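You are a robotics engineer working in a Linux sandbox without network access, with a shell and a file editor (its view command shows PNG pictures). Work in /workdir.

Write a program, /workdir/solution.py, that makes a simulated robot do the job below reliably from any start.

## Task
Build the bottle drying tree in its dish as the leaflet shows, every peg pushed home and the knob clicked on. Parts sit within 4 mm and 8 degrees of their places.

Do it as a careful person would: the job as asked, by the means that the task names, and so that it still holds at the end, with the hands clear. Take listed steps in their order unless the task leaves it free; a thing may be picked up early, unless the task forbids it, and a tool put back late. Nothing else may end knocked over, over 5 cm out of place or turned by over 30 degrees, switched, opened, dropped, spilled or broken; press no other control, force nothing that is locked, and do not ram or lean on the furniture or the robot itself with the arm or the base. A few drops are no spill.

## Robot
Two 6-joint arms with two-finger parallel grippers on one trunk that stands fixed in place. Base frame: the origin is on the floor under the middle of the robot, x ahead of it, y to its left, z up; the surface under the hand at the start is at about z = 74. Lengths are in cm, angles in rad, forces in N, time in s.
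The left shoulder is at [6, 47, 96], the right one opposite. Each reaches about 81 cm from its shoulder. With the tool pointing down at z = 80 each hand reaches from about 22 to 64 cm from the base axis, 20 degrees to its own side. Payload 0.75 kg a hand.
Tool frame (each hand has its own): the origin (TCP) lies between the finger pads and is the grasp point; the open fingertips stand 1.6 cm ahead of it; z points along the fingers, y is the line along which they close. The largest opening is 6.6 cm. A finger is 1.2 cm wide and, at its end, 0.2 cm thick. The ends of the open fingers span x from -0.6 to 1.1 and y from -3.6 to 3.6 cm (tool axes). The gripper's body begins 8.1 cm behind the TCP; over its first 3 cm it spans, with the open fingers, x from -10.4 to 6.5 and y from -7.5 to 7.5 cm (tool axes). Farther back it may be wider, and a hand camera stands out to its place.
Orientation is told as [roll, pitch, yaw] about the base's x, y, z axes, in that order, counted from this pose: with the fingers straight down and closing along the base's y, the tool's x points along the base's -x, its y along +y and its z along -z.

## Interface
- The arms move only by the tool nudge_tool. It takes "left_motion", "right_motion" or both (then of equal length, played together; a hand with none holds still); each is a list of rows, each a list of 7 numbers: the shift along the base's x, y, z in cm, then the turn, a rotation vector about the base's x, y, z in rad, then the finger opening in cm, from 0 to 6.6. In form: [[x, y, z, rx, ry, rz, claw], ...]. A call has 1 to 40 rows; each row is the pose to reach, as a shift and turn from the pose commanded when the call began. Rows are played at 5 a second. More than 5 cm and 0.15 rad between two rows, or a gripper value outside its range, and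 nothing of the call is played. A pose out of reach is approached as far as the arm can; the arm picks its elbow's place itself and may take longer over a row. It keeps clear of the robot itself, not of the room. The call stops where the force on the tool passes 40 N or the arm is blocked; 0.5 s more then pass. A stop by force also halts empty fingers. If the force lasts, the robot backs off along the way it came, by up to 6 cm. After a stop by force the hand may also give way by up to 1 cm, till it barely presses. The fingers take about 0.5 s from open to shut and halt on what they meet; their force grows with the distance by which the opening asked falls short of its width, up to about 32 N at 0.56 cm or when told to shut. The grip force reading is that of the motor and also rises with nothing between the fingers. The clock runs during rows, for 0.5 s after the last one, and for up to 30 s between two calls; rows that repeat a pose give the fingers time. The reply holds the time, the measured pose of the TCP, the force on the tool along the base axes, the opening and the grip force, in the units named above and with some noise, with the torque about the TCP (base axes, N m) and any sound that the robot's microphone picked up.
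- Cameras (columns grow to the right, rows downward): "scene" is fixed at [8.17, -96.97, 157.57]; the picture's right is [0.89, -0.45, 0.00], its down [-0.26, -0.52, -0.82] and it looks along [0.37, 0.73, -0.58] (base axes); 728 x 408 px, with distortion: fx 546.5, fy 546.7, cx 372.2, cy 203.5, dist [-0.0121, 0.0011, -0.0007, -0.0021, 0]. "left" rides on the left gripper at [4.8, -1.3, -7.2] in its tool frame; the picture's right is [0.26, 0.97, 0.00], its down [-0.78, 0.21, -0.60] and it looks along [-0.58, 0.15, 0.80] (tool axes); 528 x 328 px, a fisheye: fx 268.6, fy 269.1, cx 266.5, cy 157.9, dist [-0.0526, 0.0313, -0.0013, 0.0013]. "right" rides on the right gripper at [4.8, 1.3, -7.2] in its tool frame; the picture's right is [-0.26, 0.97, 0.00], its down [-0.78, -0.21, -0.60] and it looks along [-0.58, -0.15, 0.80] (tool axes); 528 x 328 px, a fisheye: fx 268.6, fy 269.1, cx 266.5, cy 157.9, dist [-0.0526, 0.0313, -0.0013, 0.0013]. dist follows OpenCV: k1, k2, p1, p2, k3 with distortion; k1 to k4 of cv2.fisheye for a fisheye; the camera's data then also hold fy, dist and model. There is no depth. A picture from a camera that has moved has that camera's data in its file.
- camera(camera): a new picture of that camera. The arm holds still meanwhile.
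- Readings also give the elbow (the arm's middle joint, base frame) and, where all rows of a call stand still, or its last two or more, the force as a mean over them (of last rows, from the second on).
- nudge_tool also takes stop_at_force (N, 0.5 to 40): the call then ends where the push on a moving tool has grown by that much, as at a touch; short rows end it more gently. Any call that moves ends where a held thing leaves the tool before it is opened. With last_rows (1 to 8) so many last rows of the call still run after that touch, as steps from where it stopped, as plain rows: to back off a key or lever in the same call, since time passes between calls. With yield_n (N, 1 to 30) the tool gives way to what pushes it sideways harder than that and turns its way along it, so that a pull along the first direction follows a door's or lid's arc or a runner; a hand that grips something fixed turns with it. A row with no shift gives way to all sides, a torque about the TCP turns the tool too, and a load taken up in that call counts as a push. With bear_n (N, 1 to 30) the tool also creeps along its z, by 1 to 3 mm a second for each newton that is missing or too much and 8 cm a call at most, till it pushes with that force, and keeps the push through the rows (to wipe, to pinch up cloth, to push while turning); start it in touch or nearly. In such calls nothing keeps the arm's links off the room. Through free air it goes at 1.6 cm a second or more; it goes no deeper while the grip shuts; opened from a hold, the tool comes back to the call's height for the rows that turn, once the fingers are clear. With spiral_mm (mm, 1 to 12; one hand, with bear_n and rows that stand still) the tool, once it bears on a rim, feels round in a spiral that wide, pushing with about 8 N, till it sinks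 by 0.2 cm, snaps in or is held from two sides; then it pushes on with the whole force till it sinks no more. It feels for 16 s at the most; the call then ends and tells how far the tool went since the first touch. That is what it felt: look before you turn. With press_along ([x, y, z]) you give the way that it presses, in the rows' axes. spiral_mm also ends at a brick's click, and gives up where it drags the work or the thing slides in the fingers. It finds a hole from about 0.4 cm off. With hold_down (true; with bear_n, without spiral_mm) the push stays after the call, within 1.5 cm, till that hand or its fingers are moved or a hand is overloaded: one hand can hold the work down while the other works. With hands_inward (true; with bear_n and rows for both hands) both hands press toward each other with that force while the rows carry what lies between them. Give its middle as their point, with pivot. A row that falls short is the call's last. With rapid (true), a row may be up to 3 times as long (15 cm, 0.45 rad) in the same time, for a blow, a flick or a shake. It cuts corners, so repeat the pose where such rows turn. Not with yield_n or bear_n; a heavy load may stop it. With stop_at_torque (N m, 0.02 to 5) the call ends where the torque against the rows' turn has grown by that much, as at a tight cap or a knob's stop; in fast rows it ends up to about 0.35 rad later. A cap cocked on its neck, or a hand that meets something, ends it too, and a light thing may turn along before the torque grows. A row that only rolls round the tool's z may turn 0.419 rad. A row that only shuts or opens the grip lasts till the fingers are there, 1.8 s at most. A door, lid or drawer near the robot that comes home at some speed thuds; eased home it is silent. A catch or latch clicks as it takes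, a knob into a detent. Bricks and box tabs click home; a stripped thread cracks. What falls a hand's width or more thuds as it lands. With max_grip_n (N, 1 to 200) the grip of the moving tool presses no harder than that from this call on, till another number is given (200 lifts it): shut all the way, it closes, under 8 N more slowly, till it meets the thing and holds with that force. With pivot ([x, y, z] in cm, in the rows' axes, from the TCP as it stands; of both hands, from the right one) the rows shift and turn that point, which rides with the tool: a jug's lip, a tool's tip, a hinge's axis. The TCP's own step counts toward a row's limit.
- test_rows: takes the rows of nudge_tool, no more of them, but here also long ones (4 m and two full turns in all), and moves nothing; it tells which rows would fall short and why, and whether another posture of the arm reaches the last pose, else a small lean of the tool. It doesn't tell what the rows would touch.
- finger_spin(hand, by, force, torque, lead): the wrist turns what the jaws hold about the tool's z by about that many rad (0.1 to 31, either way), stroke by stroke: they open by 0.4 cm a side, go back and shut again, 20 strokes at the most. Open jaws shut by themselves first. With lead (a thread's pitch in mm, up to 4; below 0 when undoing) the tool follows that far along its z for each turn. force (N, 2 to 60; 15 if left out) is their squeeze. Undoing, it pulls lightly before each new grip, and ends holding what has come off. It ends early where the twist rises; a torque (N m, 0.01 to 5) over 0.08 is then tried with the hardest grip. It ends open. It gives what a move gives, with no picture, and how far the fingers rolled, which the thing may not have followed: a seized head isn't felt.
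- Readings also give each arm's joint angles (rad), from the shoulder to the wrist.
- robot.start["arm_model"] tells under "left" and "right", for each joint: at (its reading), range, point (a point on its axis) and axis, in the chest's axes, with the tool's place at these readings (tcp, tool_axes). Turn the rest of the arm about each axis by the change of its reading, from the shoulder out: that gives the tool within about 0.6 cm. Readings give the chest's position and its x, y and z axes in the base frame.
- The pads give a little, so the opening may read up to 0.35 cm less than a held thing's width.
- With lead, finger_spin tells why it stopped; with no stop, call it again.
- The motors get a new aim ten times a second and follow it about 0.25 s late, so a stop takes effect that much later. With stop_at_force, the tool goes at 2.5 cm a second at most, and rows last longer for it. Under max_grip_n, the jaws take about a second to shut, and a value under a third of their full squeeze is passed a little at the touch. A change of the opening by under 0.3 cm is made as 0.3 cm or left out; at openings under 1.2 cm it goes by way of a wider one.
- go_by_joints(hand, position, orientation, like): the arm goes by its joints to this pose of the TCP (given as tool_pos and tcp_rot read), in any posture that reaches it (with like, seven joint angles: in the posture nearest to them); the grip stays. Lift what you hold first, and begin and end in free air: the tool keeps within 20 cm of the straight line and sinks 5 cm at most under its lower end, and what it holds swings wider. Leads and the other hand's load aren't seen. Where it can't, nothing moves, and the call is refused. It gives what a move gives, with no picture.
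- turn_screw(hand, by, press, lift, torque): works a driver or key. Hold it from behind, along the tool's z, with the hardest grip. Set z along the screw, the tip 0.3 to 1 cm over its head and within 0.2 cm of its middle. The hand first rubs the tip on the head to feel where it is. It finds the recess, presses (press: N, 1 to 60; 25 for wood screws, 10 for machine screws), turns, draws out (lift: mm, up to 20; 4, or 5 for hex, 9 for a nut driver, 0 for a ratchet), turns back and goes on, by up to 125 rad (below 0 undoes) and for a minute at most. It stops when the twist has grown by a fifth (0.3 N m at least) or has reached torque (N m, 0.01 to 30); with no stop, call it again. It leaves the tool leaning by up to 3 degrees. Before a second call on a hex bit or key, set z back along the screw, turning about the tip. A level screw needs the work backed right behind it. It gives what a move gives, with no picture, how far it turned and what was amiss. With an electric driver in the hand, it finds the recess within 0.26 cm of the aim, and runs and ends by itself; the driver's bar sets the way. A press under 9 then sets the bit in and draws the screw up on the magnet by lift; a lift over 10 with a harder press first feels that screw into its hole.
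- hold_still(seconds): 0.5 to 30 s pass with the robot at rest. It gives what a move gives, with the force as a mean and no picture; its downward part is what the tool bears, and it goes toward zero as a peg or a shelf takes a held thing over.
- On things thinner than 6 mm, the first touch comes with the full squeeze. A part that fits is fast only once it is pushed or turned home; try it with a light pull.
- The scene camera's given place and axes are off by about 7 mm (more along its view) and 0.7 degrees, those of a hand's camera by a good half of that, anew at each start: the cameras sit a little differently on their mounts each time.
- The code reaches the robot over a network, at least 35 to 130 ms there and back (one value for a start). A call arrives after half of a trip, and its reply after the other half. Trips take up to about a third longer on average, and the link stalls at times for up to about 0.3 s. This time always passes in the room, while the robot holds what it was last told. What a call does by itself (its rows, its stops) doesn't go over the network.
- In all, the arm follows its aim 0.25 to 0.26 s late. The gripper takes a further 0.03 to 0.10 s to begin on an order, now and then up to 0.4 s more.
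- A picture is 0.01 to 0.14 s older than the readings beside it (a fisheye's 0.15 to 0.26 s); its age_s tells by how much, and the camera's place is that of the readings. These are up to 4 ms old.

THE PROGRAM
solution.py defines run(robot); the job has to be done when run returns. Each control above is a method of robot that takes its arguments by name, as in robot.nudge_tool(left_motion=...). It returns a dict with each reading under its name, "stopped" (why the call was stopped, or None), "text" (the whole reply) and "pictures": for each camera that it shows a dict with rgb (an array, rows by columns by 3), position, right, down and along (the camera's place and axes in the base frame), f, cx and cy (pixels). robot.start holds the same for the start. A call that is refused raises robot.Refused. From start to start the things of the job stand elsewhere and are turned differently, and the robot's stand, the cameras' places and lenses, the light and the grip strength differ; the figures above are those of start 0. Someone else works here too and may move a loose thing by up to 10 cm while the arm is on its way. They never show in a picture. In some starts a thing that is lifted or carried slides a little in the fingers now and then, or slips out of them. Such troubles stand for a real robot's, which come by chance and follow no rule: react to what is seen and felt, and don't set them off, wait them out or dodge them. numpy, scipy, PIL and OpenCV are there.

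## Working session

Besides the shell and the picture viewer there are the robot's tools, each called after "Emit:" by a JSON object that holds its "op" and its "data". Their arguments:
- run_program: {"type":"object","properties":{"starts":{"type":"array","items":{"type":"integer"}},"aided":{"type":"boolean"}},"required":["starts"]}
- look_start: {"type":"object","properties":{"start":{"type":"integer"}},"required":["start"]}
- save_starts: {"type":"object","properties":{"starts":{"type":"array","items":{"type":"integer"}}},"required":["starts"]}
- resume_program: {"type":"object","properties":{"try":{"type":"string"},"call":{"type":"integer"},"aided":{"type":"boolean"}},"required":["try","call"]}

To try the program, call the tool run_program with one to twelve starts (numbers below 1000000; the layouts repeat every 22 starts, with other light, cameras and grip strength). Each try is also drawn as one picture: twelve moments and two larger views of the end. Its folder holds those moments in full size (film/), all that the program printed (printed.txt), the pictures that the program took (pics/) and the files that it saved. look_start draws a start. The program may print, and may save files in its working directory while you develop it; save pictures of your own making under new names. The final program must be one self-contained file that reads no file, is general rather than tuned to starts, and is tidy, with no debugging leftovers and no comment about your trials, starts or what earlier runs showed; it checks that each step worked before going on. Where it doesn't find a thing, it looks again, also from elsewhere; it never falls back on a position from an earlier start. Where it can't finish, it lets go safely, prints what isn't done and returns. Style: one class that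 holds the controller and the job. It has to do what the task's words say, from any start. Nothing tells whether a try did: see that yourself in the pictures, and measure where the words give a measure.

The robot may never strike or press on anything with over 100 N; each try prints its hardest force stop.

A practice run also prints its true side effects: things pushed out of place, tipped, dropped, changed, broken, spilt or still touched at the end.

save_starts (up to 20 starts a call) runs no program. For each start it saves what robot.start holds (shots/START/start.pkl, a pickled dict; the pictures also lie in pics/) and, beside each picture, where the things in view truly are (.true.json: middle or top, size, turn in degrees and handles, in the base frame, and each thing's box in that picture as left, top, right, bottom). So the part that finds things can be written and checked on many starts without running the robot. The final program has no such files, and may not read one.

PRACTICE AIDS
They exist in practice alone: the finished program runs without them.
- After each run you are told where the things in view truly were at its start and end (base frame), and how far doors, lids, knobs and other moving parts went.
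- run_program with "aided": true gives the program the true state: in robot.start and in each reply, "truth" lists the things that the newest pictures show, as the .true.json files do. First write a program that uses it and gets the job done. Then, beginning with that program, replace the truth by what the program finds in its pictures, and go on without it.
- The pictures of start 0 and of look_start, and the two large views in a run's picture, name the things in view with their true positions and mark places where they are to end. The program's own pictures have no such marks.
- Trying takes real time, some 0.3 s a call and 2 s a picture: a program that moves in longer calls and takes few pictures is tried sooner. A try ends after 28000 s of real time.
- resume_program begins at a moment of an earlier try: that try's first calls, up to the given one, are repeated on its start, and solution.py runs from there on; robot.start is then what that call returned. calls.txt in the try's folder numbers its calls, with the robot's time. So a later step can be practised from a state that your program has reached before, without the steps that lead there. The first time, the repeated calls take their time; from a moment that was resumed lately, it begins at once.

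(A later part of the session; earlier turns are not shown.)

```bash
cd /workdir; cat src/00_head.py src/10_arms.py src/15_room.py
```

```text
"""Builds the bottle drying tree: three hubs with four pegs each, the cup and the knob.

Lengths are in cm, angles in rad and forces in N. Poses are 4 x 4 matrices in the base frame.
"""
from itertools import product
from types import SimpleNamespace as Record

import cv2
import numpy as np
from scipy.spatial.distance import cdist
from scipy.spatial.transform import Rotation

HANDS = ("left", "right")
UP = np.array([0.0, 0.0, 1.0])
FINGERS_DOWN = np.diag([-1.0, 1.0, -1.0])
QUARTER = np.pi / 2
STILL = np.eye(4)

# The arms.
JOINT_SIGN = {"left": -1.0, "right": 1.0}
UPPER_ARM = np.array([5.955, 0.0, 30.0])
FOREARM = 30.0
HAND_LENGTH = 19.97
JOINT_LOW = np.array([-3.0, -1.75, 0.5, -2.95, 0.16, -2.95])
JOINT_HIGH = np.array([3.0, 1.17, 3.0, 2.95, 2.12, 2.95])
DEAD_BAND = np.array([0.006, 0.012, 0.010, 0.002, 0.005, 0.006])
DITHER = DEAD_BAND * [1, 1, -1, 1, 1, 1]
SAG = np.array([0.0, 4.2e-4, 2.8e-4, 1e-3, 0.0, 0.0])
STIFFNESS = np.array([7000, 26000, 22000, 3000, 7500, 2000])
NO_PUSH = np.zeros(3)
OPEN = 6.6
PAD = np.array([0.3, 0.0, 0.8])

# The room that things take up, as balls (x, y, z, radius).
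FINGER_BALLS = np.array([(0, 0.1, 1.3, 0.35), (0.75, 0.1, 1.3, 0.35), (-0.2, 0.3, 0.3, 0.45), (0.7, 0.3, 0.3, 0.45),
                         (-0.5, 0.7, -1, 0.7), (0.7, 0.7, -1, 0.7), (-0.8, 1.2, -2.4, 0.9), (0.8, 1.2, -2.4, 0.9),
                         (-0.8, 3, -4.3, 1.4), (0.8, 3, -4.3, 1.4), (-1, 1.4, -4.5, 1.3), (1, 1.4, -4.5, 1.3),
                         (0, 2.4, -6.8, 2.5)])
BODY_BALLS = np.array([(0, -4.5, -10.2, 3), (0, 4.5, -10.2, 3), (0, 0, -11.5, 4), (4.7, -1, -9, 2.3), (4.7, 1, -9, 2.3),
                       (-7.8, 0, -10.2, 3), (-4.5, 0, -12, 3.3), (0, 0, -16, 3.8)])
PLATFORM = np.array([18.2, 83.3])
LEAFLET_SLANT = 0.45

# The kit.
BOARD = 75.0
POST_HALF = 0.8
POST_HEIGHT = 1.62
DISH_SEAT = 2.6
HUB_SEAT = 5.38
CUP_SEAT = 2.22
SOCKET_SLANT = 0.715
SOCKET_MOUTH = np.array([3.21, 0.0, 3.42])
PEG_LENGTH = 8.2
PEG_COLLAR = 2.3
SOCKET_DEPTH = 1.9
HOLE_HALF = 0.85
STACK = ("dish", "hub", "hub", "hub", "cup", "knob")

# How each kind is handled: the height at which it is gripped, with which leans of the hand and which opening, the
# width that the grip then reads, and how far the hand backs off; the way that the part goes onto its seat, the
# pushes for that, and the height over its seat at which the hand has pushed far enough.
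LEANS = (0.0, 0.17, 0.35, 0.5, 0.65, 0.8, 1.0)
KIT = {
    "dish": Record(count=1),
    "peg": Record(count=12, height=4.1, leans=LEANS[:4], opening=3.2, width=1.05, retreat=7.0,
                  way=2.0, pushes=range(3, 31, 3), enough=-0.3),
    "hub": Record(count=3, height=6.65, leans=LEANS, opening=2.9, width=1.49, retreat=4.5,
                  way=1.6, pushes=(0, 2, 4), enough=0.15),
    "cup": Record(count=1, height=4.1, leans=LEANS, opening=2.6, width=0.85, retreat=4.5,
                  way=1.6, pushes=(0, 2, 4), enough=0.15),
    "knob": Record(count=1, height=2.3, leans=LEANS, opening=4.4, width=2.87, retreat=5.0,
                   way=2.6, pushes=range(1, 30, 4), enough=-0.3),
    "holder": Record(count=12),
}
HOME = 0.25
KEY_PLAY = 0.05
PAIR_HEADINGS = np.radians(np.arange(60, 121, 10))
PEG_SPINS = np.linspace(-1.2, 1.2, 7)
PLAY = {"hub": [0.006, 0.006, 0.035, 0.05, 0.05, 0.02], "cup": [0.006, 0.006, 0.001, 0.05, 0.05, 0.02],
        "peg": [0.015, 0.015, 0.001, 0.04, 0.04, 0.1], "knob": [0.015, 0.015, 0.001, 0.04, 0.04, 0.1]}
FEELERS = ((0, 0), (0, 0), (0.25, 0), (-0.25, 0), (0, 0.25), (0, -0.25))


def unit(v):
    v = np.asarray(v, float)
    return v / np.linalg.norm(v)


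def sideways(vector, direction):
    return np.linalg.norm(np.cross(vector, direction))


def turn(vector):
    return cv2.Rodrigues(np.asarray(vector, float))[0]


def turn_of(matrix):
    return Rotation.from_matrix(matrix).as_rotvec()


def about_y(angle):
    c, s = np.cos(angle), np.sin(angle)
    return np.array([[c, 0.0, s], [0.0, 1.0, 0.0], [-s, 0.0, c]])


def about_z(angle):
    c, s = np.cos(angle), np.sin(angle)
    return np.array([[c, -s, 0.0], [s, c, 0.0], [0.0, 0.0, 1.0]])


def pose(rotation=np.eye(3), place=(0.0, 0.0, 0.0)):
    frame = np.eye(4)
    frame[:3, :3], frame[:3, 3] = rotation, place
    return frame


def inverse(frame):
    return pose(frame[:3, :3].T, -frame[:3, :3].T @ frame[:3, 3])


def carry(frame, points):
    return np.asarray(points, float) @ frame[:3, :3].T + frame[:3, 3]


def shifted(frame, shift):
    return pose(frame[:3, :3], frame[:3, 3] + shift)


def nudged(frame, twist):
    """The frame turned about its own origin by twist[:3] and shifted by twist[3:]."""
    return pose(turn(twist[:3]) @ frame[:3, :3], frame[:3, 3] + twist[3:])


def twist_between(start, end):
    return np.r_[turn_of(end[:3, :3] @ start[:3, :3].T), end[:3, 3] - start[:3, 3]]


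def heading(frame):
    return np.arctan2(frame[1, 0], frame[0, 0])


def wrapped(angle, period=2 * np.pi):
    return (angle + period / 2) % period - period / 2


def hand_turn(yaw, lean=0.0):
    """Fingers down, then leant to point outwards along the heading yaw."""
    return about_z(yaw) @ about_y(-lean) @ FINGERS_DOWN


def raised(frame, height):
    """The frame shifted along its own z."""
    return shifted(frame, frame[:3, 2] * height)


def spun(frame, angle):
    """The frame turned about its own z."""
    return frame @ pose(about_z(angle))


def swing_about(frame, angle):
    """The motion that turns things about the plumb line through a frame's origin."""
    return pose(about_z(angle), frame[:3, 3] - about_z(angle) @ frame[:3, 3])


def hold_on(kind, lean):
    """The tool's pose in the frame of a part that it grips; a hub is gripped by the flats of its post."""
    rotation = hand_turn(QUARTER / 2 if kind == "hub" else 0.0, lean)
    return pose(rotation, UP * KIT[kind].height - rotation @ PAD)


def lever(arm):
    """The matrix that gives the twist at the end of a lever arm from that at its root."""
    return np.block([[np.eye(3), np.zeros((3, 3))], [np.cross(np.eye(3), arm).T, np.eye(3)]])


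def both(rotation):
    """The matrix that turns both halves of a twist."""
    return np.kron(np.eye(2), rotation)


def fan(doubt, step):
    """Angles to either side that cover a doubt."""
    angles = np.arange(0, min(3 * doubt, 0.8) + 1e-6, step)
    return np.r_[-angles[:0:-1], angles]


def placed(frame, balls):
    return np.c_[carry(frame, balls[:, :3]), balls[:, 3]]


def gap_between(balls, others):
    return (cdist(balls[:, :3], others[:, :3]) - balls[:, 3:] - others[:, 3]).min(initial=np.inf)


def ring(count, radius, height, size):
    return [(radius * np.cos(a), radius * np.sin(a), height, size) for a in np.arange(count) * 2 * np.pi / count]


def lathe(profile, rings, outlines, frame=np.eye(4)):
    """A solid of revolution; rings and outlines number the corners and sides that show as edges."""
    profile = np.array(profile, float)
    low = profile[:, 1].min() - 0.1
    polygon = np.vstack([profile, profile[::-1] * [-1, 1]])
    cells = np.round((polygon + [0.2, -low]) * 50).astype(np.int32)
    section = np.zeros((cells[:, 1].max() + 5, cells[:, 0].max() + 5), np.uint8)
    cv2.fillPoly(section, [cells], 1)
    section = cv2.erode(section, np.ones((3, 3), np.uint8))[:, 10:] > 0
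    return Record(round=True, profile=profile, rings=rings, outlines=outlines, frame=frame,
                  low=low, section=section)


def square_post(height, yaw):
    return Record(round=False, frame=pose(about_z(yaw), UP * height))


def contains(solid, points):
    x, y, z = np.moveaxis(carry(inverse(solid.frame), points), -1, 0)
    if solid.round:
        rows, columns = solid.section.shape
        return solid.section[np.clip(((z - solid.low) * 50 + 0.5).astype(int), 0, rows - 1),
                             np.minimum((np.hypot(x, y) * 50 + 0.5).astype(int), columns - 1)]
    side = np.maximum(abs(x), abs(y))
    return ((side < POST_HALF - 0.02) & (z > -0.1) & (z < POST_HEIGHT - 0.02)
            & (side + z < POST_HALF + POST_HEIGHT - 0.18))


def edges(solid, eye, step):
    """Points on the creases of a solid and on its outline from the eye, with their tangents."""
    eye = carry(inverse(solid.frame), eye)
    points, tangents = [], []

    def line(a, b, tangent):
        count = max(1, int(np.linalg.norm(b - a) / step))
        points.append(a + (np.arange(count)[:, None] + 0.5) / count * (b - a))
        tangents.append(np.tile(tangent, (count, 1)))

    if solid.round:
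        for r, z in solid.profile[list(solid.rings)]:
            a = np.linspace(0, 2 * np.pi, int(np.clip(2 * np.pi * r / step, 10, 140)), endpoint=False)
            points.append(np.c_[r * np.cos(a), r * np.sin(a), np.full(len(a), z)])
            tangents.append(np.c_[-np.sin(a), np.cos(a), np.zeros(len(a))])
        for k in solid.outlines:
            (r0, z0), (r1, z1) = solid.profile[k:k + 2]
            out, up = unit([z1 - z0, r0 - r1])
            cosine = (out * r0 + up * (z0 - eye[2])) / (out * np.hypot(*eye[:2]) + 1e-9)
            if abs(cosine) < 0.97:
                for side in (-1, 1):
                    spin = about_z(np.arctan2(eye[1], eye[0]) + side * np.arccos(cosine))
                    line(spin @ [r0, 0, z0], spin @ [r1, 0, z1], spin @ [-up, 0, out])
    else:
        h, top, neck = POST_HALF, POST_HALF - 0.15, POST_HEIGHT - 0.15
        for k in range(4):
            spin = about_z(k * QUARTER)
            for a, b in (([h, -h, 0], [h, h, 0]), ([h, h, 0], [h, h, neck]),
                         ([h, -h, neck], [h, h, neck]),
                         ([top, -top, POST_HEIGHT], [top, top, POST_HEIGHT])):
                line(spin @ a, spin @ b, unit(spin @ b - spin @ a))
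    if not points:
        return np.zeros((0, 3)), np.zeros((0, 3))
    return carry(solid.frame, np.vstack(points)), np.vstack(tangents) @ solid.frame[:3, :3].T


def hole_edges(_):
    """Points round the square hole in a cup's underside, with their tangents."""
    side = np.c_[np.full(12, HOLE_HALF), np.linspace(-0.7, 0.7, 12), np.zeros(12)]
    spins = [about_z(k * QUARTER) for k in range(4)]
    return np.vstack([side @ spin.T for spin in spins]), np.repeat([spin[:, 1] for spin in spins], 12, axis=0)


def socket_frame(k):
    """The mouth of a hub's socket in the hub's frame, z pointing out of it."""
    return pose(about_z(k * QUARTER)) @ pose(about_y(SOCKET_SLANT), SOCKET_MOUTH)


def dome(radius, rise, height, first, count):
    return [(radius * np.cos(a), height + rise * np.sin(a)) for a in np.linspace(first, QUARTER, count)]


SHAPES = {
    "dish": [lathe([(0, 0), (8.6, 0), (9.48, 2.31), (8.96, 2.31), (8.05, 0.79), (3.0, 0.79), (2.03, DISH_SEAT),
                    (0, DISH_SEAT)], (2, 3, 4, 5, 6), (1, 5)), square_post(DISH_SEAT, 0.0)],
    "hub": [lathe([(0, 0), (1.7, 0), (1.7, HUB_SEAT - 0.03), (0, HUB_SEAT - 0.03)], (1, 2), (1,)),
            square_post(HUB_SEAT, QUARTER / 2)]
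           + [lathe([(0, -3), (0.92, -3), (0.92, 0), (0.61, 0), (0.61, -2), (0, -2)], (2, 3), (1,),
                    socket_frame(k)) for k in range(4)],
    "peg": [lathe([(0, 0), (0.56, 0), (0.56, PEG_COLLAR), (0.85, PEG_COLLAR), (0.85, 2.6), (0.59, 2.6)]
                  + dome(0.59, 0.59, PEG_LENGTH - 0.59, 0, 7), (1, 3, 4), (1, 5, 6, 7, 8, 9, 10))],
    "holder": [lathe([(0.7, 0), (1.07, 0), (1.07, 1.55), (0.7, 1.55), (0.7, 0)], (1, 2), (1,))],
    "cup": [lathe([(0, 0), (1.7, 0), (1.7, 1.9), (2.7, 2.0), (2.98, 3.78), (2.72, 3.78), (2.48, 2.22), (0.49, 2.22),
                   (0.49, 4.7), (0.4, 4.8), (0, 4.8)], (1, 4, 5, 6, 7, 9), (1, 3, 7))],
    "knob": [lathe([(0, 0), (0.99, 0), (0.99, 1.37)] + dome(1.5, 1.255, 2.31, -0.85, 21), (1,),
                   (1, *range(3, 22)))],
}

BALLS = {
    "dish": np.array(ring(32, 8.6, 1.4, 1.1) + [(0, 0, 1.2, 2.4), (0, 0, 3.3, 1.1)]),
    "hub": np.array(ring(4, 2.8, 2.95, 1.15) + [(0, 0, 1.5, 1.8), (0, 0, 3.8, 1.8), (0, 0, 6.1, 1.1)]),
    "peg": np.array([(0, 0, z, 0.65) for z in np.linspace(0.6, 7.6, 9)] + [(0, 0, 2.45, 0.85)]),
    "holder": np.array([(0, 0, 0.8, 1.25)]),
    "cup": np.array(ring(10, 2.2, 3.0, 0.9) + [(0, 0, 1.4, 1.8), (0, 0, 4.2, 0.65)]),
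    "knob": np.array([(0, 0, 0.9, 1.1), (0, 0, 2.2, 1.5)]),
}

# Seeing.
WOBBLE = 0.002
GAZE = unit([-0.25, 0.0, 1.0])
SIGHT_STEPS = np.r_[0.08, 0.16, 0.26, np.arange(0.4, 4, 0.14), np.arange(4, 14, 0.3)]
BOUNDS = {"dish": (1.5, 9.5), "hub": (3.5, 4.2), "peg": (4.1, 4.3), "holder": (0.8, 1.4), "cup": (2.6, 3.4),
          "knob": (1.9, 2.2)}
FOOTPRINT = {"dish": 9.4, "hub": 3.2, "peg": 1.1, "holder": 1.1, "cup": 2.6, "knob": 1.4}
CIRCUIT = ((0.0, 0.2, 21), (0.8, 0.4, 16), (-0.6, 0.5, 14), (0.2, 0.0, 12))
DISH_GUESSES = ((46, 0), (38, 8), (38, -8), (54, 8), (54, -8))
BOARD_SPOTS = ((45, -30), (45, 30), (30, -14), (30, 14), (54, -16), (54, 16), (28, 0), (32, -34), (32, 34),
               (56, -36), (56, 36), (42, -14), (42, 14), (60, 0), (22, -20), (22, 20), (44, -44), (44, 44))
SHOW_PLACES = np.array(list(product((30, 37), (-8, 0, 8), (104, 110))), float)


class Trouble(Exception):
    """A step that did not work."""


class TreeBuilder:
    """Controls both arms, keeps track of the parts, and does the job."""

    def __init__(self, robot):
        self.robot = robot
        self.reading = robot.start
        self.heard = ""
        self.arms = {hand: self.new_arm(hand, 21 * k) for k, hand in enumerate(HANDS)}
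        kinds = [kind for kind, entry in KIT.items() for _ in range(entry.count)]
        self.parts = [self.new_part(kind, 42 + 6 * k) for k, kind in enumerate(kinds)]
        self.dish = self.parts[0]
        self.built = []
        self.turned = 0.0
        self.drawn = False
        self.leaflet_foot = 50.0
        spread = np.r_[0.012, 0.015, 0.02, 0.035, 0.035, 0.035, [WOBBLE] * 6, [0.006] * 3, [0.4] * 3, 0.3, 0.3, 0.5]
        self.doubt = np.diag(np.r_[spread, spread, np.zeros(6 * len(kinds))] ** 2)

    def new_arm(self, hand, slot):
        """errors: joint offsets, their passing wobble, the camera's turn and shift, the base's shift."""
        start = self.robot.start
        shoulder = np.add(start["chest position"], start["arm_model"][hand]["point"][1])
        tool = self.read_pose(hand)
        return Record(name=hand, slot=slot, shoulder=shoulder, sign=JOINT_SIGN[hand], aim=tool,
                      mount=inverse(tool) @ self.given_camera(start["pictures"][hand]), errors=np.zeros(21),
                      seen_at=None, knows_fingers=False, calibrated=False, trim=np.zeros(6), opening=OPEN,
                      load=None, way_out=None)

    @staticmethod
    def new_part(kind, slot):
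        """state: missing, glimpsed (from one place), loose, held or built."""
        return Record(slot=slot, kind=kind, state="missing", frame=np.eye(4), seen_from=None, misses=0, sought=False,
                      rack=kind == "peg", keyed=kind == "hub", parent=None, seat=None, proud=0.0)

    def other(self, arm):
        return self.arms["left" if arm.name == "right" else "right"]

    # ---------------------------------------------------------------- kinematics
< truncated lines 361-397 >
...e tool truly has this pose."""
        return self.solve(arm, shifted(tool, -arm.errors[18:])) - arm.errors[:6] - arm.errors[6:12]

    def true_tool(self, arm, q):
        return shifted(self.chain(arm, q + arm.errors[:6] + arm.errors[6:12])[0], arm.errors[18:])

    def read_pose(self, hand):
        angles = Rotation.from_euler("xyz", self.reading[hand + "_tcp_rot"]).as_matrix()
        return pose(angles @ FINGERS_DOWN, self.reading[hand + "_tool_pos"])

    def joints(self, arm):
        return self.solve(arm, self.read_pose(arm.name))

    def tool(self, arm):
        return self.true_tool(arm, self.joints(arm))

    def width(self, arm):
        return self.reading[arm.name + "_width"]

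    # ---------------------------------------------------------------- motion

    def note(self, reply):
        self.reading = reply
        self.heard += str(reply.get("heard", ""))

    def play(self, paths, **options):
        """Plays joint aims, given for each hand's name, as rows. False if the call was cut short."""
        count = max(len(path) for path in paths.values())
        for first in range(0, count, 40):
            rows, aims = {}, {}
            for hand, path in paths.items():
                arm, rows[hand + "_motion"] = self.arms[hand], []
                for k in range(first, min(count, first + 40)):
                    aims[hand] = self.chain(arm, path[min(k, len(path) - 1)])[0]
                    twist = twist_between(arm.aim, aims[hand]).tolist()
                    rows[hand + "_motion"].append(twist[3:] + twist[:3] + [float(arm.opening)])
            self.note(self.robot.nudge_tool(**rows, **options))
            for hand in paths:
                self.arms[hand].aim = aims[hand]
            if self.reading["stopped"] or "out of reach" in self.reading["text"]:
                for hand in paths:
                    self.take_aim(self.arms[hand])
                return False
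        return True

    def take_aim(self, arm):
        """Makes the commanded pose known by sending the arm to where it is."""
        q = self.joints(arm)
        arm.aim = self.chain(arm, self.aim_for(arm, q))[0]
        angles = Rotation.from_matrix(arm.aim[:3, :3] @ FINGERS_DOWN).as_euler("xyz")
        try:
            self.note(self.robot.go_by_joints(hand=arm.name, position=arm.aim[:3, 3].tolist(),
                                              orientation=angles.tolist(), like=np.insert(q, 2, 0).tolist()))
        except self.robot.Refused:
            arm.aim = self.read_pose(arm.name)

    def aimed(self, arm):
        return self.solve(arm, arm.aim)

    def between(self, arm, start, end, pace):
        """Joint aims from start to end, the start left out, with rows of at most pace cm."""
        count = int(abs(end - start).max() / 0.15) + 1
        while True:
            path = [start + (end - start) * k / count for k in range(count + 1)]
            tools = [self.chain(arm, q)[0] for q in path]
            twists = np.array([twist_between(a, b) for a, b in zip(tools, tools[1:])])
            excess = max(np.linalg.norm(twists[:, :3], axis=1).max() * 28,
                         np.linalg.norm(twists[:, 3:], axis=1).max()) / pace
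            if excess <= 1:
                return path[1:]
            count = max(count + 1, int(count * excess))

    def perform(self, paths):
        """Plays joint aims and checks that the arms got through with what they hold."""
        complete = self.play(paths)
        for arm in self.arms.values():
            if arm.load and self.width(arm) < KIT[arm.load.part.kind].width / 2:
                self.lose(arm)
                raise Trouble("a part slipped out of the fingers")
        if not complete:
            raise Trouble("an arm was stopped on its way")

    def through(self, aims, pace=3.5):
        """Moves through joint aims, given for each hand's name."""
        paths = {}
        for hand, stations in aims.items():
            path = [self.aimed(self.arms[hand])]
            for q in stations:
                path += self.between(self.arms[hand], path[-1], q, pace)
            paths[hand] = path[1:] + path[-1:]
        self.perform(paths)

    def aim_for(self, arm, q, push=NO_PUSH):
        """The aim that holds the soft joints at q against their weight, with the tool pushing by a force."""
        tool, axes, pivots = self.chain(arm, q)
        weight = np.cross(axes, (tool[:3, 3] + pivots[3]) / 2 - pivots)[:, 2]
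        return q + SAG * weight + arm.trim + np.cross(axes, tool[:3, 3] - pivots) @ push / STIFFNESS

    def leading(self, arm, tools):
        """Aims for closely spaced true poses; each joint's aim leads it by its friction."""
        q, aims = self.joints(arm), []
        stations = [self.joints_for(arm, tool) for tool in tools]
        ways = np.clip((self.aimed(arm) - self.aim_for(arm, q)) / DEAD_BAND, -1, 1)
        for previous, q in zip([q] + stations, stations):
            ways = np.clip(ways + (q - previous) / 0.004, -1, 1)
            aims.append(self.aim_for(arm, q) + DEAD_BAND * ways)
        return aims

    def slide(self, goals, step=1.0):
        """Moves tools along straight lines; goals are pairs of an arm and a true pose."""
        aims = {}
        for arm, goal in goals:
            start = self.tool(arm)
            twist = twist_between(start, goal)
            count = int(max(np.linalg.norm(twist[3:]), 25 * np.linalg.norm(twist[:3])) / step) + 1
            aims[arm.name] = self.leading(arm, [nudged(start, twist * k / count) for k in range(1, count + 1)])
        self.through(aims)

    def shake(self, moves, first=1.0, last=1.0, swings=4):
        """Makes short moves (arm, true pose, push) with the aims trembling, which frees the joints of friction."""
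        sizes = np.repeat(np.linspace(first, last, swings) * (-1) ** np.arange(swings), 2)
        shares = np.minimum(np.arange(1, len(sizes) + 1) / (0.6 * len(sizes)), 1)
        paths = {}
        for arm, goal, push in moves:
            start, end = self.aimed(arm), self.aim_for(arm, self.joints_for(arm, goal), push)
            paths[arm.name] = [start + (end - start) * share + DITHER * size
                               for share, size in zip(shares, sizes)] + [end]
        self.perform(paths)

    def settle(self, goals, tolerance=0.15, tries=3):
        """Brings tools exactly to true poses in free air, learning how far the aims have to be trimmed."""
        for _ in range(tries):
            if not goals:
                break
            self.shake([(arm, goal, NO_PUSH) for arm, goal in goals], 1.6, 0.7, 6)
            for arm, goal in goals:
                arm.trim = np.clip(arm.trim + 0.55 * (self.joints_for(arm, goal) - self.joints(arm)), -0.03, 0.03)
            goals = [(arm, goal) for arm, goal in goals
                     if np.linalg.norm(self.tool(arm)[:3, 3] - goal[:3, 3]) > tolerance]

    def relax(self, arms):
        """Ends a push without pulling."""
        self.shake([(arm, self.tool(arm), NO_PUSH) for arm in arms], 0, 0, 2)

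    def grip(self, arms, opening):
        for arm in arms:
            arm.opening = opening
        self.play({arm.name: [self.aimed(arm)] * 2 for arm in arms})

    # ---------------------------------------------------------------- room

    def those(self, kind=None, *states):
        return [part for part in self.parts if kind in (None, part.kind) and part.state in states]

    def unfound(self):
        return [part for part in self.those(None, "missing", "glimpsed") if part.kind != "holder"]

    def in_hand(self, arm):
        """The held part's pose in the tool's frame."""
        return self.true_mount(arm) @ arm.load.frame

    def place_of(self, part):
        for arm in self.arms.values():
            if arm.load and arm.load.part is part:
                return self.tool(arm) @ self.in_hand(arm)
        return part.frame

    def obstacles(self, skip=(), motion=STILL):
        """The balls of all standing parts, after a motion of the tree."""
        balls = [np.zeros((0, 4))]
        for part in self.those(None, "glimpsed", "loose", "built"):
            frame = motion @ part.frame if part.state == "built" or part is self.dish else part.frame
            if part not in skip:
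                balls += [placed(frame, BALLS[kind]) for kind in [part.kind] + ["holder"] * part.rack]
        return np.vstack(balls)

    def arm_balls(self, arm, q, opening, laden=False):
        tool, _, pivots = self.chain(arm, q + arm.errors[:6])
        finger = FINGER_BALLS + [0, opening / 2, 0, 0]
        balls = [finger, finger * [1, -1, 1, 1], BODY_BALLS]
        if laden and arm.load:
            balls.append(placed(self.in_hand(arm), BALLS[arm.load.part.kind]))
        forearm = np.c_[np.linspace(pivots[3], pivots[2], 6), np.full(6, 3.8)]
        return np.vstack([placed(tool, np.vstack(balls)), forearm]) + [*arm.errors[18:], 0]

    def clearance(self, balls, obstacles, floor=BOARD):
        """The least distance of balls from the obstacles, the floor, the leaflet and the robot's platform."""
        x, _, z, radius = balls.T
        leaflet = (self.leaflet_foot - x) * np.cos(LEAFLET_SLANT) + (z - BOARD) * np.sin(LEAFLET_SLANT)
        beyond = balls[:, [0, 2]] - PLATFORM
        platform = np.linalg.norm(np.maximum(beyond, 0), axis=1) + np.minimum(beyond.max(1), 0)
        return min(gap_between(balls, obstacles), (np.min([z - floor, leaflet, platform], 0) - radius).min())

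    @staticmethod
    def strain(q):
        """Grows as the joints near their limits or the arm its full stretch."""
        margin = np.minimum(q - JOINT_LOW, JOINT_HIGH - q)
        return np.inf if margin.min() < 0 else (np.maximum(1 - margin / 0.45, 0) ** 2).sum() * 2

    def effort(self, arm, tools, opening, obstacles, least=0.25, floor=BOARD):
        """How awkward and how cramped the worst of these poses is; infinite if one cannot be taken."""
        joints = [self.joints_for(arm, tool) for tool in tools]
        strain = max(map(self.strain, joints))
        if strain == np.inf:
            return np.inf
        balls = np.vstack([self.arm_balls(arm, q, opening) for q in joints])
        gap = self.clearance(balls, obstacles, floor)
        if balls[:, 0].min() < PLATFORM[0] + 8:
            as_read = Record(**{**vars(arm), "errors": np.zeros(21)})
            gap = min([gap] + [self.clearance(self.arm_balls(as_read, q, opening), obstacles[:0], 0) for q in joints])
        return np.inf if gap < least else strain + 2 * max(1 - (gap - least) / 1.5, 0) ** 2

    def safe_floor(self):
        """Hands keep above the tallest part while there is one whose place is not known."""
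        return BOARD + (PEG_LENGTH if self.unfound() else 0)

    def parking(self, arm):
        return pose(hand_turn(0.3 * arm.sign), (28, -35 * arm.sign, 100))

    def route(self, arm, goal):
        """Joint angles that lead clear of everything to a pose, or None."""
        other = self.other(arm)
        theirs = self.arm_balls(other, self.joints(other), self.width(other), True) + [0, 0, 0, 1]
        obstacles, floor = np.vstack([self.obstacles(), theirs]), self.safe_floor()
        opening = max(arm.opening, self.width(arm))

        def gap(q):
            return self.clearance(self.arm_balls(arm, q, opening, True), obstacles, floor)

        def moved(q, twist):
            return np.clip(self.joints_for(arm, nudged(self.true_tool(arm, q), twist)), JOINT_LOW, JOINT_HIGH)

        def lifted(q, height):
            inward = unit((arm.shoulder - self.true_tool(arm, q)[:3, 3]) * [1, 1, 0])
            return moved(q, np.r_[0, 0, 0, height * (UP + 0.3 * inward)])

        start, end = self.joints(arm), self.joints_for(arm, goal)
        ends = [(self.true_tool(arm, q)[:3, 3], gap(q) - 0.3) for q in (start, end)]

        def free(q, margin):
            place = self.true_tool(arm, q)[:3, 3]
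            return gap(q) > min([margin] + [least + margin / 12 * np.linalg.norm(place - point) for point, least in ends])

        def passable(stations, margin):
            return all(free(q, margin) for a, b in zip(stations, stations[1:]) for q in self.between(arm, a, b, 1.5))

        detours = [[]] + [[lifted((start + end) / 2, height)] for height in (5, 10)]
        detours += [[lifted(start, a), lifted(end, b)]
                    for a, b in ((4, 4), (10, 4), (4, 10), (10, 10), (16, 5), (5, 16), (18, 18))]
        for detour in detours:
            if passable([start, *detour, end], 1.8):
                return [*detour, end]
        chance, paths = np.random.default_rng(0), ([[start]], [[end]])
        for k in range(600):
            own, theirs, margin = paths[k % 2], paths[1 - k % 2], max(1.8 - k / 300, 0.6)
            path = own[chance.integers(len(own))]
            path = path + [moved(path[-1], chance.normal([0, 0, 0, -1, 0, 3], [0.12] * 3 + [3] * 3))]
            if passable(path[-2:], margin):
                own.append(path)
                rest = theirs[chance.integers(len(theirs))]
                if passable([path[-1], rest[-1]], margin):
                    return (path + rest[::-1])[::1 - 2 * (k % 2)][1:]
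        return None

    def travel(self, arm, goal):
        """Moves to a pose through free air; the other arm makes way if it has to."""
        stations, other = self.route(arm, goal), self.other(arm)
        if stations is None and other.way_out is None:
            aside = self.route(other, self.parking(other))
            if aside:
                self.through({other.name: [self.aim_for(other, q) for q in aside]})
                stations = self.route(arm, goal)
        if stations is None:
            raise Trouble("there is no free way for the arm")
        arm.trim *= np.exp(-abs(stations[-1] - self.joints(arm)).max())
        ways = np.clip((stations[-1] - [self.joints(arm), *stations][-2]) / 0.02, -1, 1)
        aims = [self.aim_for(arm, q) for q in stations]
        self.through({arm.name: aims[:-1] + [aims[-1] + DEAD_BAND * ways] * 2})

    def bearing(self, arm, point):
        return np.arctan2(*(point - arm.shoulder)[1::-1])

    def vantage(self, arm, target, swing, lean, distance):
        """A pose near the wanted one from which the hand's camera sees a place, or None."""
        obstacles, floor, best = self.obstacles(), self.safe_floor(), (np.inf, None)
        changes = sorted((abs(a) + 1.5 * abs(b) + 1.2 * c, a, b, c) for a in (0, 0.3, -0.3, 0.7, -0.7, 1.3, -1.3)
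                         for b in (0, 0.2, -0.2, 0.45, -0.45) for c in (0, 0.3, 0.7, 1.2))
        for cost, a, b, c in changes:
            if cost >= best[0]:
                break
            rotation = hand_turn(self.bearing(arm, target) + swing + a, min(lean + b, 1.15))
            tool = pose(rotation, target - rotation @ GAZE * distance * (1 + c))
            cost += 0.5 * self.effort(arm, [tool], OPEN, obstacles, 2.0, floor)
            if cost < best[0]:
                best = (cost, tool)
        return best[1]
```

```bash
cd /workdir; sed -n 28,75p src/10_arms.py; cat src/20_eyes.py
```

```text
        shoulder = np.add(start["chest position"], start["arm_model"][hand]["point"][1])
        tool = self.read_pose(hand)
        return Record(name=hand, slot=slot, shoulder=shoulder, sign=JOINT_SIGN[hand], aim=tool,
                      mount=inverse(tool) @ self.given_camera(start["pictures"][hand]), errors=np.zeros(21),
                      seen_at=None, knows_fingers=False, calibrated=False, trim=np.zeros(6), opening=OPEN,
                      load=None, way_out=None)

    @staticmethod
    def new_part(kind, slot):
        """state: missing, glimpsed (from one place), loose, held or built."""
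        return Record(slot=slot, kind=kind, state="missing", frame=np.eye(4), seen_from=None, misses=0, sought=False,
                      rack=kind == "peg", keyed=kind == "hub", parent=None, seat=None, proud=0.0)

    def other(self, arm):
        return self.arms["left" if arm.name == "right" else "right"]

    # ---------------------------------------------------------------- kinematics

    @staticmethod
    def chain(arm, q):
        """The tool's pose, and each joint's axis and a point on it."""
        waist = about_z(arm.sign * q[0])
        upper = waist @ about_y(q[1])
        fore = upper @ about_y(q[2])
        roll = fore @ about_z(arm.sign * q[3])
        hand = roll @ about_y(q[4])
        elbow = arm.shoulder + upper @ UPPER_ARM
        wrist = elbow + FOREARM * fore[:, 2]
        tool = pose(hand @ about_z(arm.sign * q[5]), wrist + HAND_LENGTH * hand[:, 2])
        axes = np.array([arm.sign * UP, waist[:, 1], waist[:, 1], arm.sign * fore[:, 2], roll[:, 1],
                         arm.sign * hand[:, 2]])
        return tool, axes, np.array([arm.shoulder, arm.shoulder, elbow, wrist, wrist, wrist])

    def jacobian(self, arm, q, point=None):
        """Turn and shift of a point of the tool for each joint's motion."""
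        tool, axes, pivots = self.chain(arm, q)
        point = tool[:3, 3] if point is None else point
        return np.vstack([axes.T, np.cross(axes, point - pivots).T])

    @staticmethod
    def solve(arm, tool):
        """Joint angles for a pose, elbow up; a pose beyond reach gives the stretched arm."""
        wrist = tool[:3, 3] - HAND_LENGTH * tool[:3, 2] - arm.shoulder
        upper, kink = np.linalg.norm(UPPER_ARM), np.arctan2(UPPER_ARM[0], UPPER_ARM[2])
        bend = np.arccos(np.clip((wrist @ wrist - upper ** 2 - FOREARM ** 2) / (2 * upper * FOREARM), -1, 1))
        waist = np.arctan2(wrist[1], wrist[0])
        lift = (np.arctan2(np.hypot(*wrist[:2]), wrist[2]) - kink
                - np.arctan2(FOREARM * np.sin(bend), upper + FOREARM * np.cos(bend)))

    # ---------------------------------------------------------------- pictures

    @staticmethod
    def given_camera(picture):
        u, _, v = np.linalg.svd(np.column_stack([picture["right"], picture["down"], picture["along"]]))
        return pose(u @ v, picture["position"])

    @staticmethod
    def true_mount(arm):
        return nudged(arm.mount, arm.errors[12:18])

    def camera(self, view):
        return self.true_tool(view.arm, view.q) @ self.true_mount(view.arm)

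    @staticmethod
    def pixels(view, points):
        """Where points in the camera's frame show in the fisheye picture."""
        lens, k = view.lens, view.lens["dist"]
        radius = np.hypot(points[..., 0], points[..., 1]) + 1e-9
        angle = np.arctan2(radius, points[..., 2])
        square = np.minimum(angle, 1.4) ** 2
        scale = angle * (1 + square * (k[0] + square * (k[1] + square * (k[2] + square * k[3])))) / radius
        return points[..., :2] * scale[..., None] * [lens["f"], lens["fy"]] + [lens["cx"], lens["cy"]]

    @staticmethod
    def sample(image, places):
        places = np.asarray(places, np.float32)
        return cv2.remap(image, places, None, cv2.INTER_LINEAR, borderMode=cv2.BORDER_CONSTANT)

    def look(self, arm):
        picture = self.robot.camera(camera=arm.name)["pictures"][arm.name]
        return self.new_view(arm, picture, self.width(arm))

    def new_view(self, arm, picture, width):
        """A picture with its edge and colour maps."""
        q = self.solve(arm, self.given_camera(picture) @ inverse(arm.mount))
        if arm.seen_at is not None:
            keep = np.exp(-0.05 - abs(q - arm.seen_at) / 0.15)
            slots = np.arange(arm.slot + 6, arm.slot + 12)
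            arm.errors[6:12] *= keep
            self.doubt[slots] *= keep[:, None]
            self.doubt[:, slots] *= keep
            self.doubt[slots, slots] += (1 - keep ** 2) * WOBBLE ** 2
        arm.seen_at = q
        image = cv2.GaussianBlur(picture["rgb"].astype(np.float32), (0, 0), 0.6)
        logs = np.log(image + 12)
        gx, gy = (cv2.Sobel(logs, -1, *order, scale=1 / 8) for order in ((1, 0), (0, 1)))
        xx, xy, yy = (gx * gx).sum(2), (gx * gy).sum(2), (gy * gy).sum(2)
        slant = cv2.GaussianBlur(np.dstack([xx - yy, 2 * xy]) / (xx + yy + 0.006)[..., None], (0, 0), 0.8)
        red, green, blue = np.moveaxis(logs, 2, 0)
        colour = {"red": np.clip((red - 2 * green + blue - 0.15) / 0.25, 0, 1),
                  "teal": np.clip((green - red - 0.05) / 0.2, 0, 1), "cream": blue}
        view = Record(arm=arm, q=q, lens=picture, width=width, image=image, slant=slant, colour=colour)
        view.clear = self.clear_of_fingers(view)
        return view

    @staticmethod
    def finger_lines(width):
        """Points on the three straight sides of each finger's outline, and their tangents."""
        points, tangents = [], []
        for side in (-1, 1):
            y = width / 2
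            for a, b, count in (([-1.98, y + 0.485, -3.38], [-0.2, y, 1.62], 20),
                                ([-0.2, y, 1.62], [0.78, y, 1.62], 10),
                                ([0.78, y + 0.19, 1.62], [1.375, y + 1.505, -1.38], 20)):
                a, b = np.multiply(a, [1, side, 1]), np.multiply(b, [1, side, 1])
                points.append(a + np.linspace(0.1, 0.9, count)[:, None] * (b - a))
                tangents.append(np.tile(side * unit(b - a), (count, 1)))
        return np.vstack(points), np.vstack(tangents)

    def clear_of_fingers(self, view):
        clear = np.zeros(view.image.shape[:2], np.uint8)
        clear[3:-3, 3:-3] = 1
        tip = [(-0.2, 0, 1.62), (0.78, 0, 1.62), (0.78, 0.19, 1.62)]
        root = [(-1.98, 0.48, -3.4), (1.8, 0.48, -3.4), (1.65, 2.1, -2.7)]
        heel = [(-3.2, 0.8, -7), (2.2, 0.6, -7), (1.7, 3.6, -3), (-1.7, 4.2, -3.2), (2.2, 4.6, -5), (-2, 4.6, -7)]
        share = np.linspace(0, 1, 5)[:, None, None, None]
        for side in (-1, 1):
            for corners in (tip + root, root + heel):
                corners = (np.array(corners) + [0, view.width / 2, 0]) * [1, side, 1]
                points = (corners[:, None] * share + corners[None] * (1 - share)).reshape(-1, 3)
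                outline = self.pixels(view, carry(inverse(self.true_mount(view.arm)), points))
                cv2.fillConvexPoly(clear, cv2.convexHull(np.round(outline).astype(np.int32)), 0)
        return cv2.erode(clear, np.ones((7, 7), np.uint8)).astype(np.float32)

    def normals(self, view, points, tangents):
        places = self.pixels(view, points)
        along = self.pixels(view, points + 0.02 * tangents) - places
        length = np.linalg.norm(along, axis=1) + 1e-9
        return places, np.c_[-along[:, 1], along[:, 0]] / length[:, None], length / 0.02

    def nearest_edges(self, view, places, normals, reach):
        """For each place, the offset along its normal of the likeliest edge, and that edge's strength."""
        offsets = np.arange(-reach - 1, reach + 1.01, 0.5)
        lines = places[:, None] + normals[:, None] * offsets[:, None]
        along = np.c_[-normals[:, 1], normals[:, 0]][:, None]
        profile = sum(self.sample(view.image, lines + k * along) for k in (-1, 0, 1)) / 3
        slope = np.linalg.norm(profile[:, 2:] - profile[:, :-2], axis=2)
        middle, offsets = slope[:, 1:-1], offsets[2:-2]
        merit = np.sqrt(middle) * (middle >= slope[:, 2:]) * (middle > slope[:, :-2]) * np.exp(-(offsets / reach) ** 2)
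        best, rows = merit.argmax(1), np.arange(len(places))
        a, b, c = (slope[rows, best + k] for k in range(3))
        return offsets[best] + 0.25 * (a - c) / np.minimum(a - 2 * b + c, -1e-6), b * (merit.max(1) > 0)

    def align(self, view, outline, frame, spread, reaches, guess=np.zeros(6)):
        """Fits a model's edges to the picture.

        outline(frame) gives the visible edge points and tangents in the model's own frame, frame is the
        model's expected pose in the camera's frame and spread the covariance of that. Returns the twist
        that fits, its information, and the share of points that lie on an edge.
        """
        twist, prior = np.array(guess, float), np.linalg.inv(spread)
        for reach in reaches:
            trial = nudged(frame, twist)
            points, tangents = outline(trial)
            if len(points) < 12:
                return None
            places, normals, _ = self.normals(view, carry(trial, points), tangents @ trial[:3, :3].T)
            offsets, strength = self.nearest_edges(view, places, normals, reach)
            targets = places + normals * offsets[:, None]
            for _ in range(3):
                trial = nudged(frame, twist)
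                seen = carry(trial, points)
                places = self.pixels(view, seen)
                misses = ((targets - places) * normals).sum(1)
                slope = np.stack([((self.pixels(view, seen + 1e-3 * e) - places) * normals).sum(1) * 1e3
                                  for e in np.eye(3)], 1)
                slope = np.c_[np.cross(seen - trial[:3, 3], slope), slope]
                weights = np.clip((strength - 3) / 12, 0, 1) / (1 + (3 * misses / reach) ** 2) / (0.4 * reach) ** 2
                information = slope.T @ (slope * weights[:, None])
                evidence = slope.T @ (weights * misses) + information @ twist
                twist = np.linalg.solve(information + prior, evidence)
        return Record(twist=twist, information=information, evidence=evidence, places=places, count=len(places),
                      share=np.mean((abs(misses) < 1.0) & (strength > 5)), surprise=twist @ prior @ twist)

    def absorb(self, slope, fit, noise):
        """Kalman update of the arms' errors and the parts' poses from one fit."""
        linked = self.doubt @ slope.T
        gain = linked @ np.linalg.inv(np.eye(6) + fit.information @ (slope @ linked + noise))
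        change = gain @ fit.evidence
        self.doubt -= gain @ fit.information @ linked.T
        self.doubt = (self.doubt + self.doubt.T) / 2
        for arm in self.arms.values():
            arm.errors += change[arm.slot:arm.slot + 21]
        for part in self.parts:
            part.frame = nudged(part.frame, change[part.slot:part.slot + 6])

    def find_fingers(self, view):
        """Learns from the outline of the open fingers how the camera sits on the hand."""
        arm = view.arm
        points, tangents = self.finger_lines(view.width)
        frame = inverse(self.true_mount(arm))
        seen = carry(frame, points)
        _, normals, _ = self.normals(view, seen, tangents @ frame[:3, :3].T)
        axis = np.arange(-1.3, 1.31, 0.08)
        shifts = np.stack(np.meshgrid(axis, axis, axis[::2]), -1).reshape(-1, 3)
        places = self.pixels(view, seen + shifts[:, None])
        light = np.log(view.image.sum(2) + 30)
        contrast = np.clip(self.sample(light, places - 2.5 * normals) - self.sample(light, places + 2.5 * normals),
                           -1.2, 1.2).sum(1)
        slope = np.zeros((6, len(self.doubt)))
        slope[:, arm.slot + 12:arm.slot + 18] = -both(frame[:3, :3]) @ lever(-self.true_mount(arm)[:3, 3])
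        noise = np.diag(np.repeat([0.002, 0.03], 3) ** 2)
        fit = self.align(view, lambda _: (points, tangents), frame, slope @ self.doubt @ slope.T + noise,
                         (5, 4, 3, 2, 2), np.r_[0, 0, 0, shifts[contrast.argmax()]])
        if fit.share < 0.8:
            return False
        self.absorb(slope, fit, noise)
        view.clear = self.clear_of_fingers(view)
        return True

    # ---------------------------------------------------------------- parts

    def forget(self, part, shift=3.0, yaw=1.0):
        """Drops all that ties a part's pose to earlier pictures; it stands upright on the board."""
        lean = 0.02 if part.kind == "peg" else 0.003
        own = slice(part.slot, part.slot + 6)
        self.doubt[own] = 0
        self.doubt[:, own] = 0
        self.doubt[own, own] = np.diag(np.square([lean, lean, 0.001, 0, 0, 0.03]))
        self.loosen(part, shift, yaw)

    def loosen(self, part, shift, yaw):
        """Allows for a loose part having been moved; what is built on the dish goes along with it."""
        own = part.slot + np.arange(2, 5)
        self.doubt[own, own] += np.square([yaw * part.keyed, shift, shift])
        if part is self.dish:
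            for member in self.built:
                self.attach(member, member.parent, raised(member.seat, member.proud), PLAY[member.kind])

    def attach(self, part, parent, seat, play):
        """Ties a part's pose to that of another, but for some play about and along its own axes."""
        part.frame = parent.frame @ seat
        link, axes = lever(part.frame[:3, 3] - parent.frame[:3, 3]), both(part.frame[:3, :3])
        own, theirs = slice(part.slot, part.slot + 6), slice(parent.slot, parent.slot + 6)
        self.doubt[own] = link @ self.doubt[theirs]
        self.doubt[:, own] = self.doubt[:, theirs] @ link.T
        self.doubt[own, own] += axes @ np.diag(np.square(play)) @ axes.T

    @staticmethod
    def solids(part):
        return SHAPES[part.kind][:None if part.keyed else 1] + SHAPES["holder"] * part.rack

    def outliner(self, view, part, solids=None):
        """The function that gives the visible edges of a part's solids for a pose in the camera's frame."""
        to_camera, other = inverse(self.camera(view)), self.other(view.arm)
        blockers = [(blocker, to_camera @ self.place_of(blocker))
                    for blocker in self.those(None, "loose", "held", "built") if blocker is not part]
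        balls = placed(to_camera, self.arm_balls(other, self.joints(other), self.width(other)))

        def outline(frame):
            eye = inverse(frame)[:3, 3]
            step = np.clip(np.linalg.norm(eye - UP * BOUNDS[part.kind][0]) / 100, 0.1, 0.3)
            points, tangents = map(np.vstack, zip(*(edges(solid, eye, step) for solid in solids or self.solids(part))))
            seen = carry(frame, points)
            ranges = np.linalg.norm(seen, axis=1)[:, None]
            rays = seen / ranges
            places, _, stretch = self.normals(view, seen, tangents @ frame[:3, :3].T)
            shown = (self.sample(view.clear, places[None])[0] > 0.99) & (stretch * ranges[:, 0] > 60)
            ahead = rays @ balls[:, :3].T
            shown &= ~((ahead > 0) & (ahead < ranges)
                       & ((balls[:, :3] ** 2).sum(1) - ahead ** 2 < balls[:, 3] ** 2)).any(1)
            for blocker, place in [(part, frame)] + blockers:
                height, radius = BOUNDS[blocker.kind]
                near = np.flatnonzero(shown & (np.linalg.norm(np.cross(rays, carry(place, UP * height)), axis=1) < radius))
                if len(near):
                    sight = carry(inverse(place), seen[near, None] - rays[near, None] * SIGHT_STEPS[:, None])
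                    for solid in self.solids(blocker):
                        shown[near] &= ~contains(solid, sight).any(1)
            return points[shown], tangents[shown]

        return outline

    def sweep(self, view, outline, frame, spread, turns, scope=np.inf):
        """The twist, out of these turns with shifts across the picture, that fits best, and its merit."""
        distance = np.linalg.norm(frame[:3, 3])
        across = np.linalg.svd(frame[None, :3, 3])[2][1:]
        flat = across @ spread[3:, 3:] @ across.T + np.eye(2) * (distance / 270) ** 2
        limit = min(3.2 * np.sqrt(np.linalg.eigvalsh(flat)[1]), distance / 5, scope)
        axis = np.arange(0, limit, max(distance / 200, limit / 22))
        grid = np.stack(np.meshgrid(*[np.r_[-axis[:0:-1], axis]] * 2), -1).reshape(-1, 2)
        surprise = (grid @ np.linalg.inv(flat) * grid).sum(1)
        shifts, surprise = grid[surprise < 12] @ across, surprise[surprise < 12]
        slant, best = view.slant * view.clear[..., None], (np.zeros(6), -np.inf)
        for twist in turns:
            trial = nudged(frame, twist)
            points, tangents = outline(trial)
            if len(points) < 12:
                continue
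            seen = carry(trial, points)
            places, normals, _ = self.normals(view, seen, tangents @ trial[:3, :3].T)
            middle = seen.mean(0)
            moved = places + (self.pixels(view, middle + shifts) - self.pixels(view, middle))[:, None]
            wanted = np.c_[normals[:, 0] ** 2 - normals[:, 1] ** 2, 2 * normals[:, 0] * normals[:, 1]]
            merit = (self.sample(slant, moved) * wanted).sum(2).mean(1) - 0.004 * surprise
            if merit.max() > best[1]:
                best = (twist + np.r_[0, 0, 0, shifts[merit.argmax()]], merit.max())
        return best

    def fit_part(self, view, part, scope=np.inf):
        """Fits a standing or built part near where it is expected. None if too little of it would show."""
        arm, camera = view.arm, self.camera(view)
        frame, outline = inverse(camera) @ part.frame, self.outliner(view, part)
        if len(outline(frame)[0]) < 30:
            return None
        origin, tool = part.frame[:3, 3], self.true_tool(arm, view.q)
        joints = self.jacobian(arm, view.q + arm.errors[:6], origin)
        slope = np.zeros((6, len(self.doubt)))
        slope[:, arm.slot:arm.slot + 18] = -np.hstack([joints, joints, lever(origin - camera[:3, 3]) @ both(tool[:3, :3])])
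        slope[3:, arm.slot + 18:arm.slot + 21] = -np.eye(3)
        slope[:, part.slot:part.slot + 6] = np.eye(6)
        slope = both(camera[:3, :3].T) @ slope
        noise = np.diag(np.repeat([0.004, 0.001 * np.linalg.norm(frame[:3, 3])], 3) ** 2)
        noise[3:, 3:] += 0.005 ** 2 * np.outer(frame[:3, 3], frame[:3, 3])
        spread = slope @ self.doubt @ slope.T + noise
        spins = fan(np.sqrt(frame[:3, 2] @ spread[:3, :3] @ frame[:3, 2]) * (part.kind == "hub"), 0.11)
        guess, _ = self.sweep(view, outline, frame, spread, np.outer(spins, np.r_[frame[:3, 2], 0, 0, 0]), scope)
        fit = self.align(view, outline, frame, spread, (5, 3.5, 2.5, 2, 2), guess)
        if fit:
            fit.slope, fit.noise = slope, noise
        return fit

    def track(self, view, part):
        """Updates a part's pose, and the arm's calibration, from a picture. False if it doesn't show."""
        fit = self.fit_part(view, part)
        if not fit or fit.count < 30:
            return False
        if fit.share < 0.55 or fit.surprise > 40:
            part.misses += fit.count > 60 and fit.share < 0.45
            return False
        self.absorb(fit.slope, fit, fit.noise)
        part.misses = 0
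        return True

    def track_load(self, view):
        """Fits the held part; between the pads it can only shift along them and turn about their normal."""
        load, to_camera = view.arm.load, inverse(self.true_mount(view.arm))
        slope = lever(load.taken[:3, 3] - carry(to_camera, PAD)) @ both(to_camera[:3, :3])
        outline = self.outliner(view, load.part)
        for slack in (0.1, 0.35, 0.9):
            spread = slope @ np.diag(np.square([0.015, slack / 5, 0.03, slack, 0.08, slack])) @ slope.T
            guess, _ = self.sweep(view, outline, load.taken, spread, np.outer(fan(slack / 5, 0.07), slope[:, 1]))
            fit = self.align(view, outline, load.taken, spread, (6, 4, 3, 2, 2), guess)
            if fit and fit.share > 0.6 and fit.surprise < 16:
                load.frame = nudged(load.taken, fit.twist)
                if slack > 0.1:
                    load.taken = load.frame
                return True
        return False

    def key_spin(self, view, frame, outline):
        """By how much a square, in a frame as the camera sees it, is spun about its axis; None if it doesn't show."""
        turns = np.outer(np.arange(-QUARTER / 2, QUARTER / 2, 0.03), np.r_[frame[:3, 2], 0, 0, 0])
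        twist, merit = self.sweep(view, outline, frame, np.eye(6) * 0.03 ** 2, turns)
        return twist[:3] @ frame[:3, 2] if merit > 0.1 else None

    def spot(self, view, kind):
        """Places on the board, best first, where the colours suggest an upright part of this kind."""
        colour, levels, gap = {
            "dish": ("red", [(1.0, 7.5), (1.0, 4.0)], 3.5), "hub": ("red", [(1.0, 1.2), (3.0, 1.2), (5.0, 1.2)], 3.5),
            "cup": ("teal", [(3.6, 2.2), (2.5, 1.0)], 1.6), "knob": ("cream", [(2.3, 0.9)], 1.3),
            "peg": ("cream", [(3.0, 0.2), (4.5, 0.2), (6.0, 0.2), (7.5, 0.2)], 1.1)}[kind]
        camera = self.camera(view)
        cell = 0.3 if colour == "cream" else 0.6
        ground = np.stack(np.meshgrid(np.arange(19, 72, cell), np.arange(-42, 42, cell) + camera[1, 3], [BOARD]), -1)[:, :, 0]
        away = (ground - camera[:3, 3]) * [1, 1, 0]
        away /= np.linalg.norm(away, axis=2, keepdims=True) + 1e-9
        aside = np.cross(UP, away)
        layers = np.dstack([view.colour[colour], view.clear])

        def at(height, radius, angle):
            points = ground + UP * height + radius * (np.cos(angle) * aside + np.sin(angle) * away)
            return np.moveaxis(self.sample(layers, self.pixels(view, carry(inverse(camera), points))), 2, 0)

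        merit, shown, count = 0, 0, 0
        for height, radius in levels:
            for angle in np.arange(0, 6.2, np.pi if kind == "peg" else np.pi / 4):
                inside, inside_clear = at(height, radius, angle)
                outside, outside_clear = at(height, levels[0][1] + gap, angle)
                weight = inside_clear * outside_clear
                merit, shown, count = merit + weight * np.clip(inside - outside, -1, 0.8), shown + weight, count + 1
        merit = (merit / np.maximum(shown, 0.7 * count)).astype(np.float32)
        size = 2 * int(2.0 / cell) + 1
        merit = cv2.GaussianBlur(merit, (0, 0), 0.8)
        peaks = (merit == cv2.dilate(merit, np.ones((size, size), np.uint8))) & (merit > 0.33)
        return ground[peaks][np.argsort(-merit[peaks])]
```

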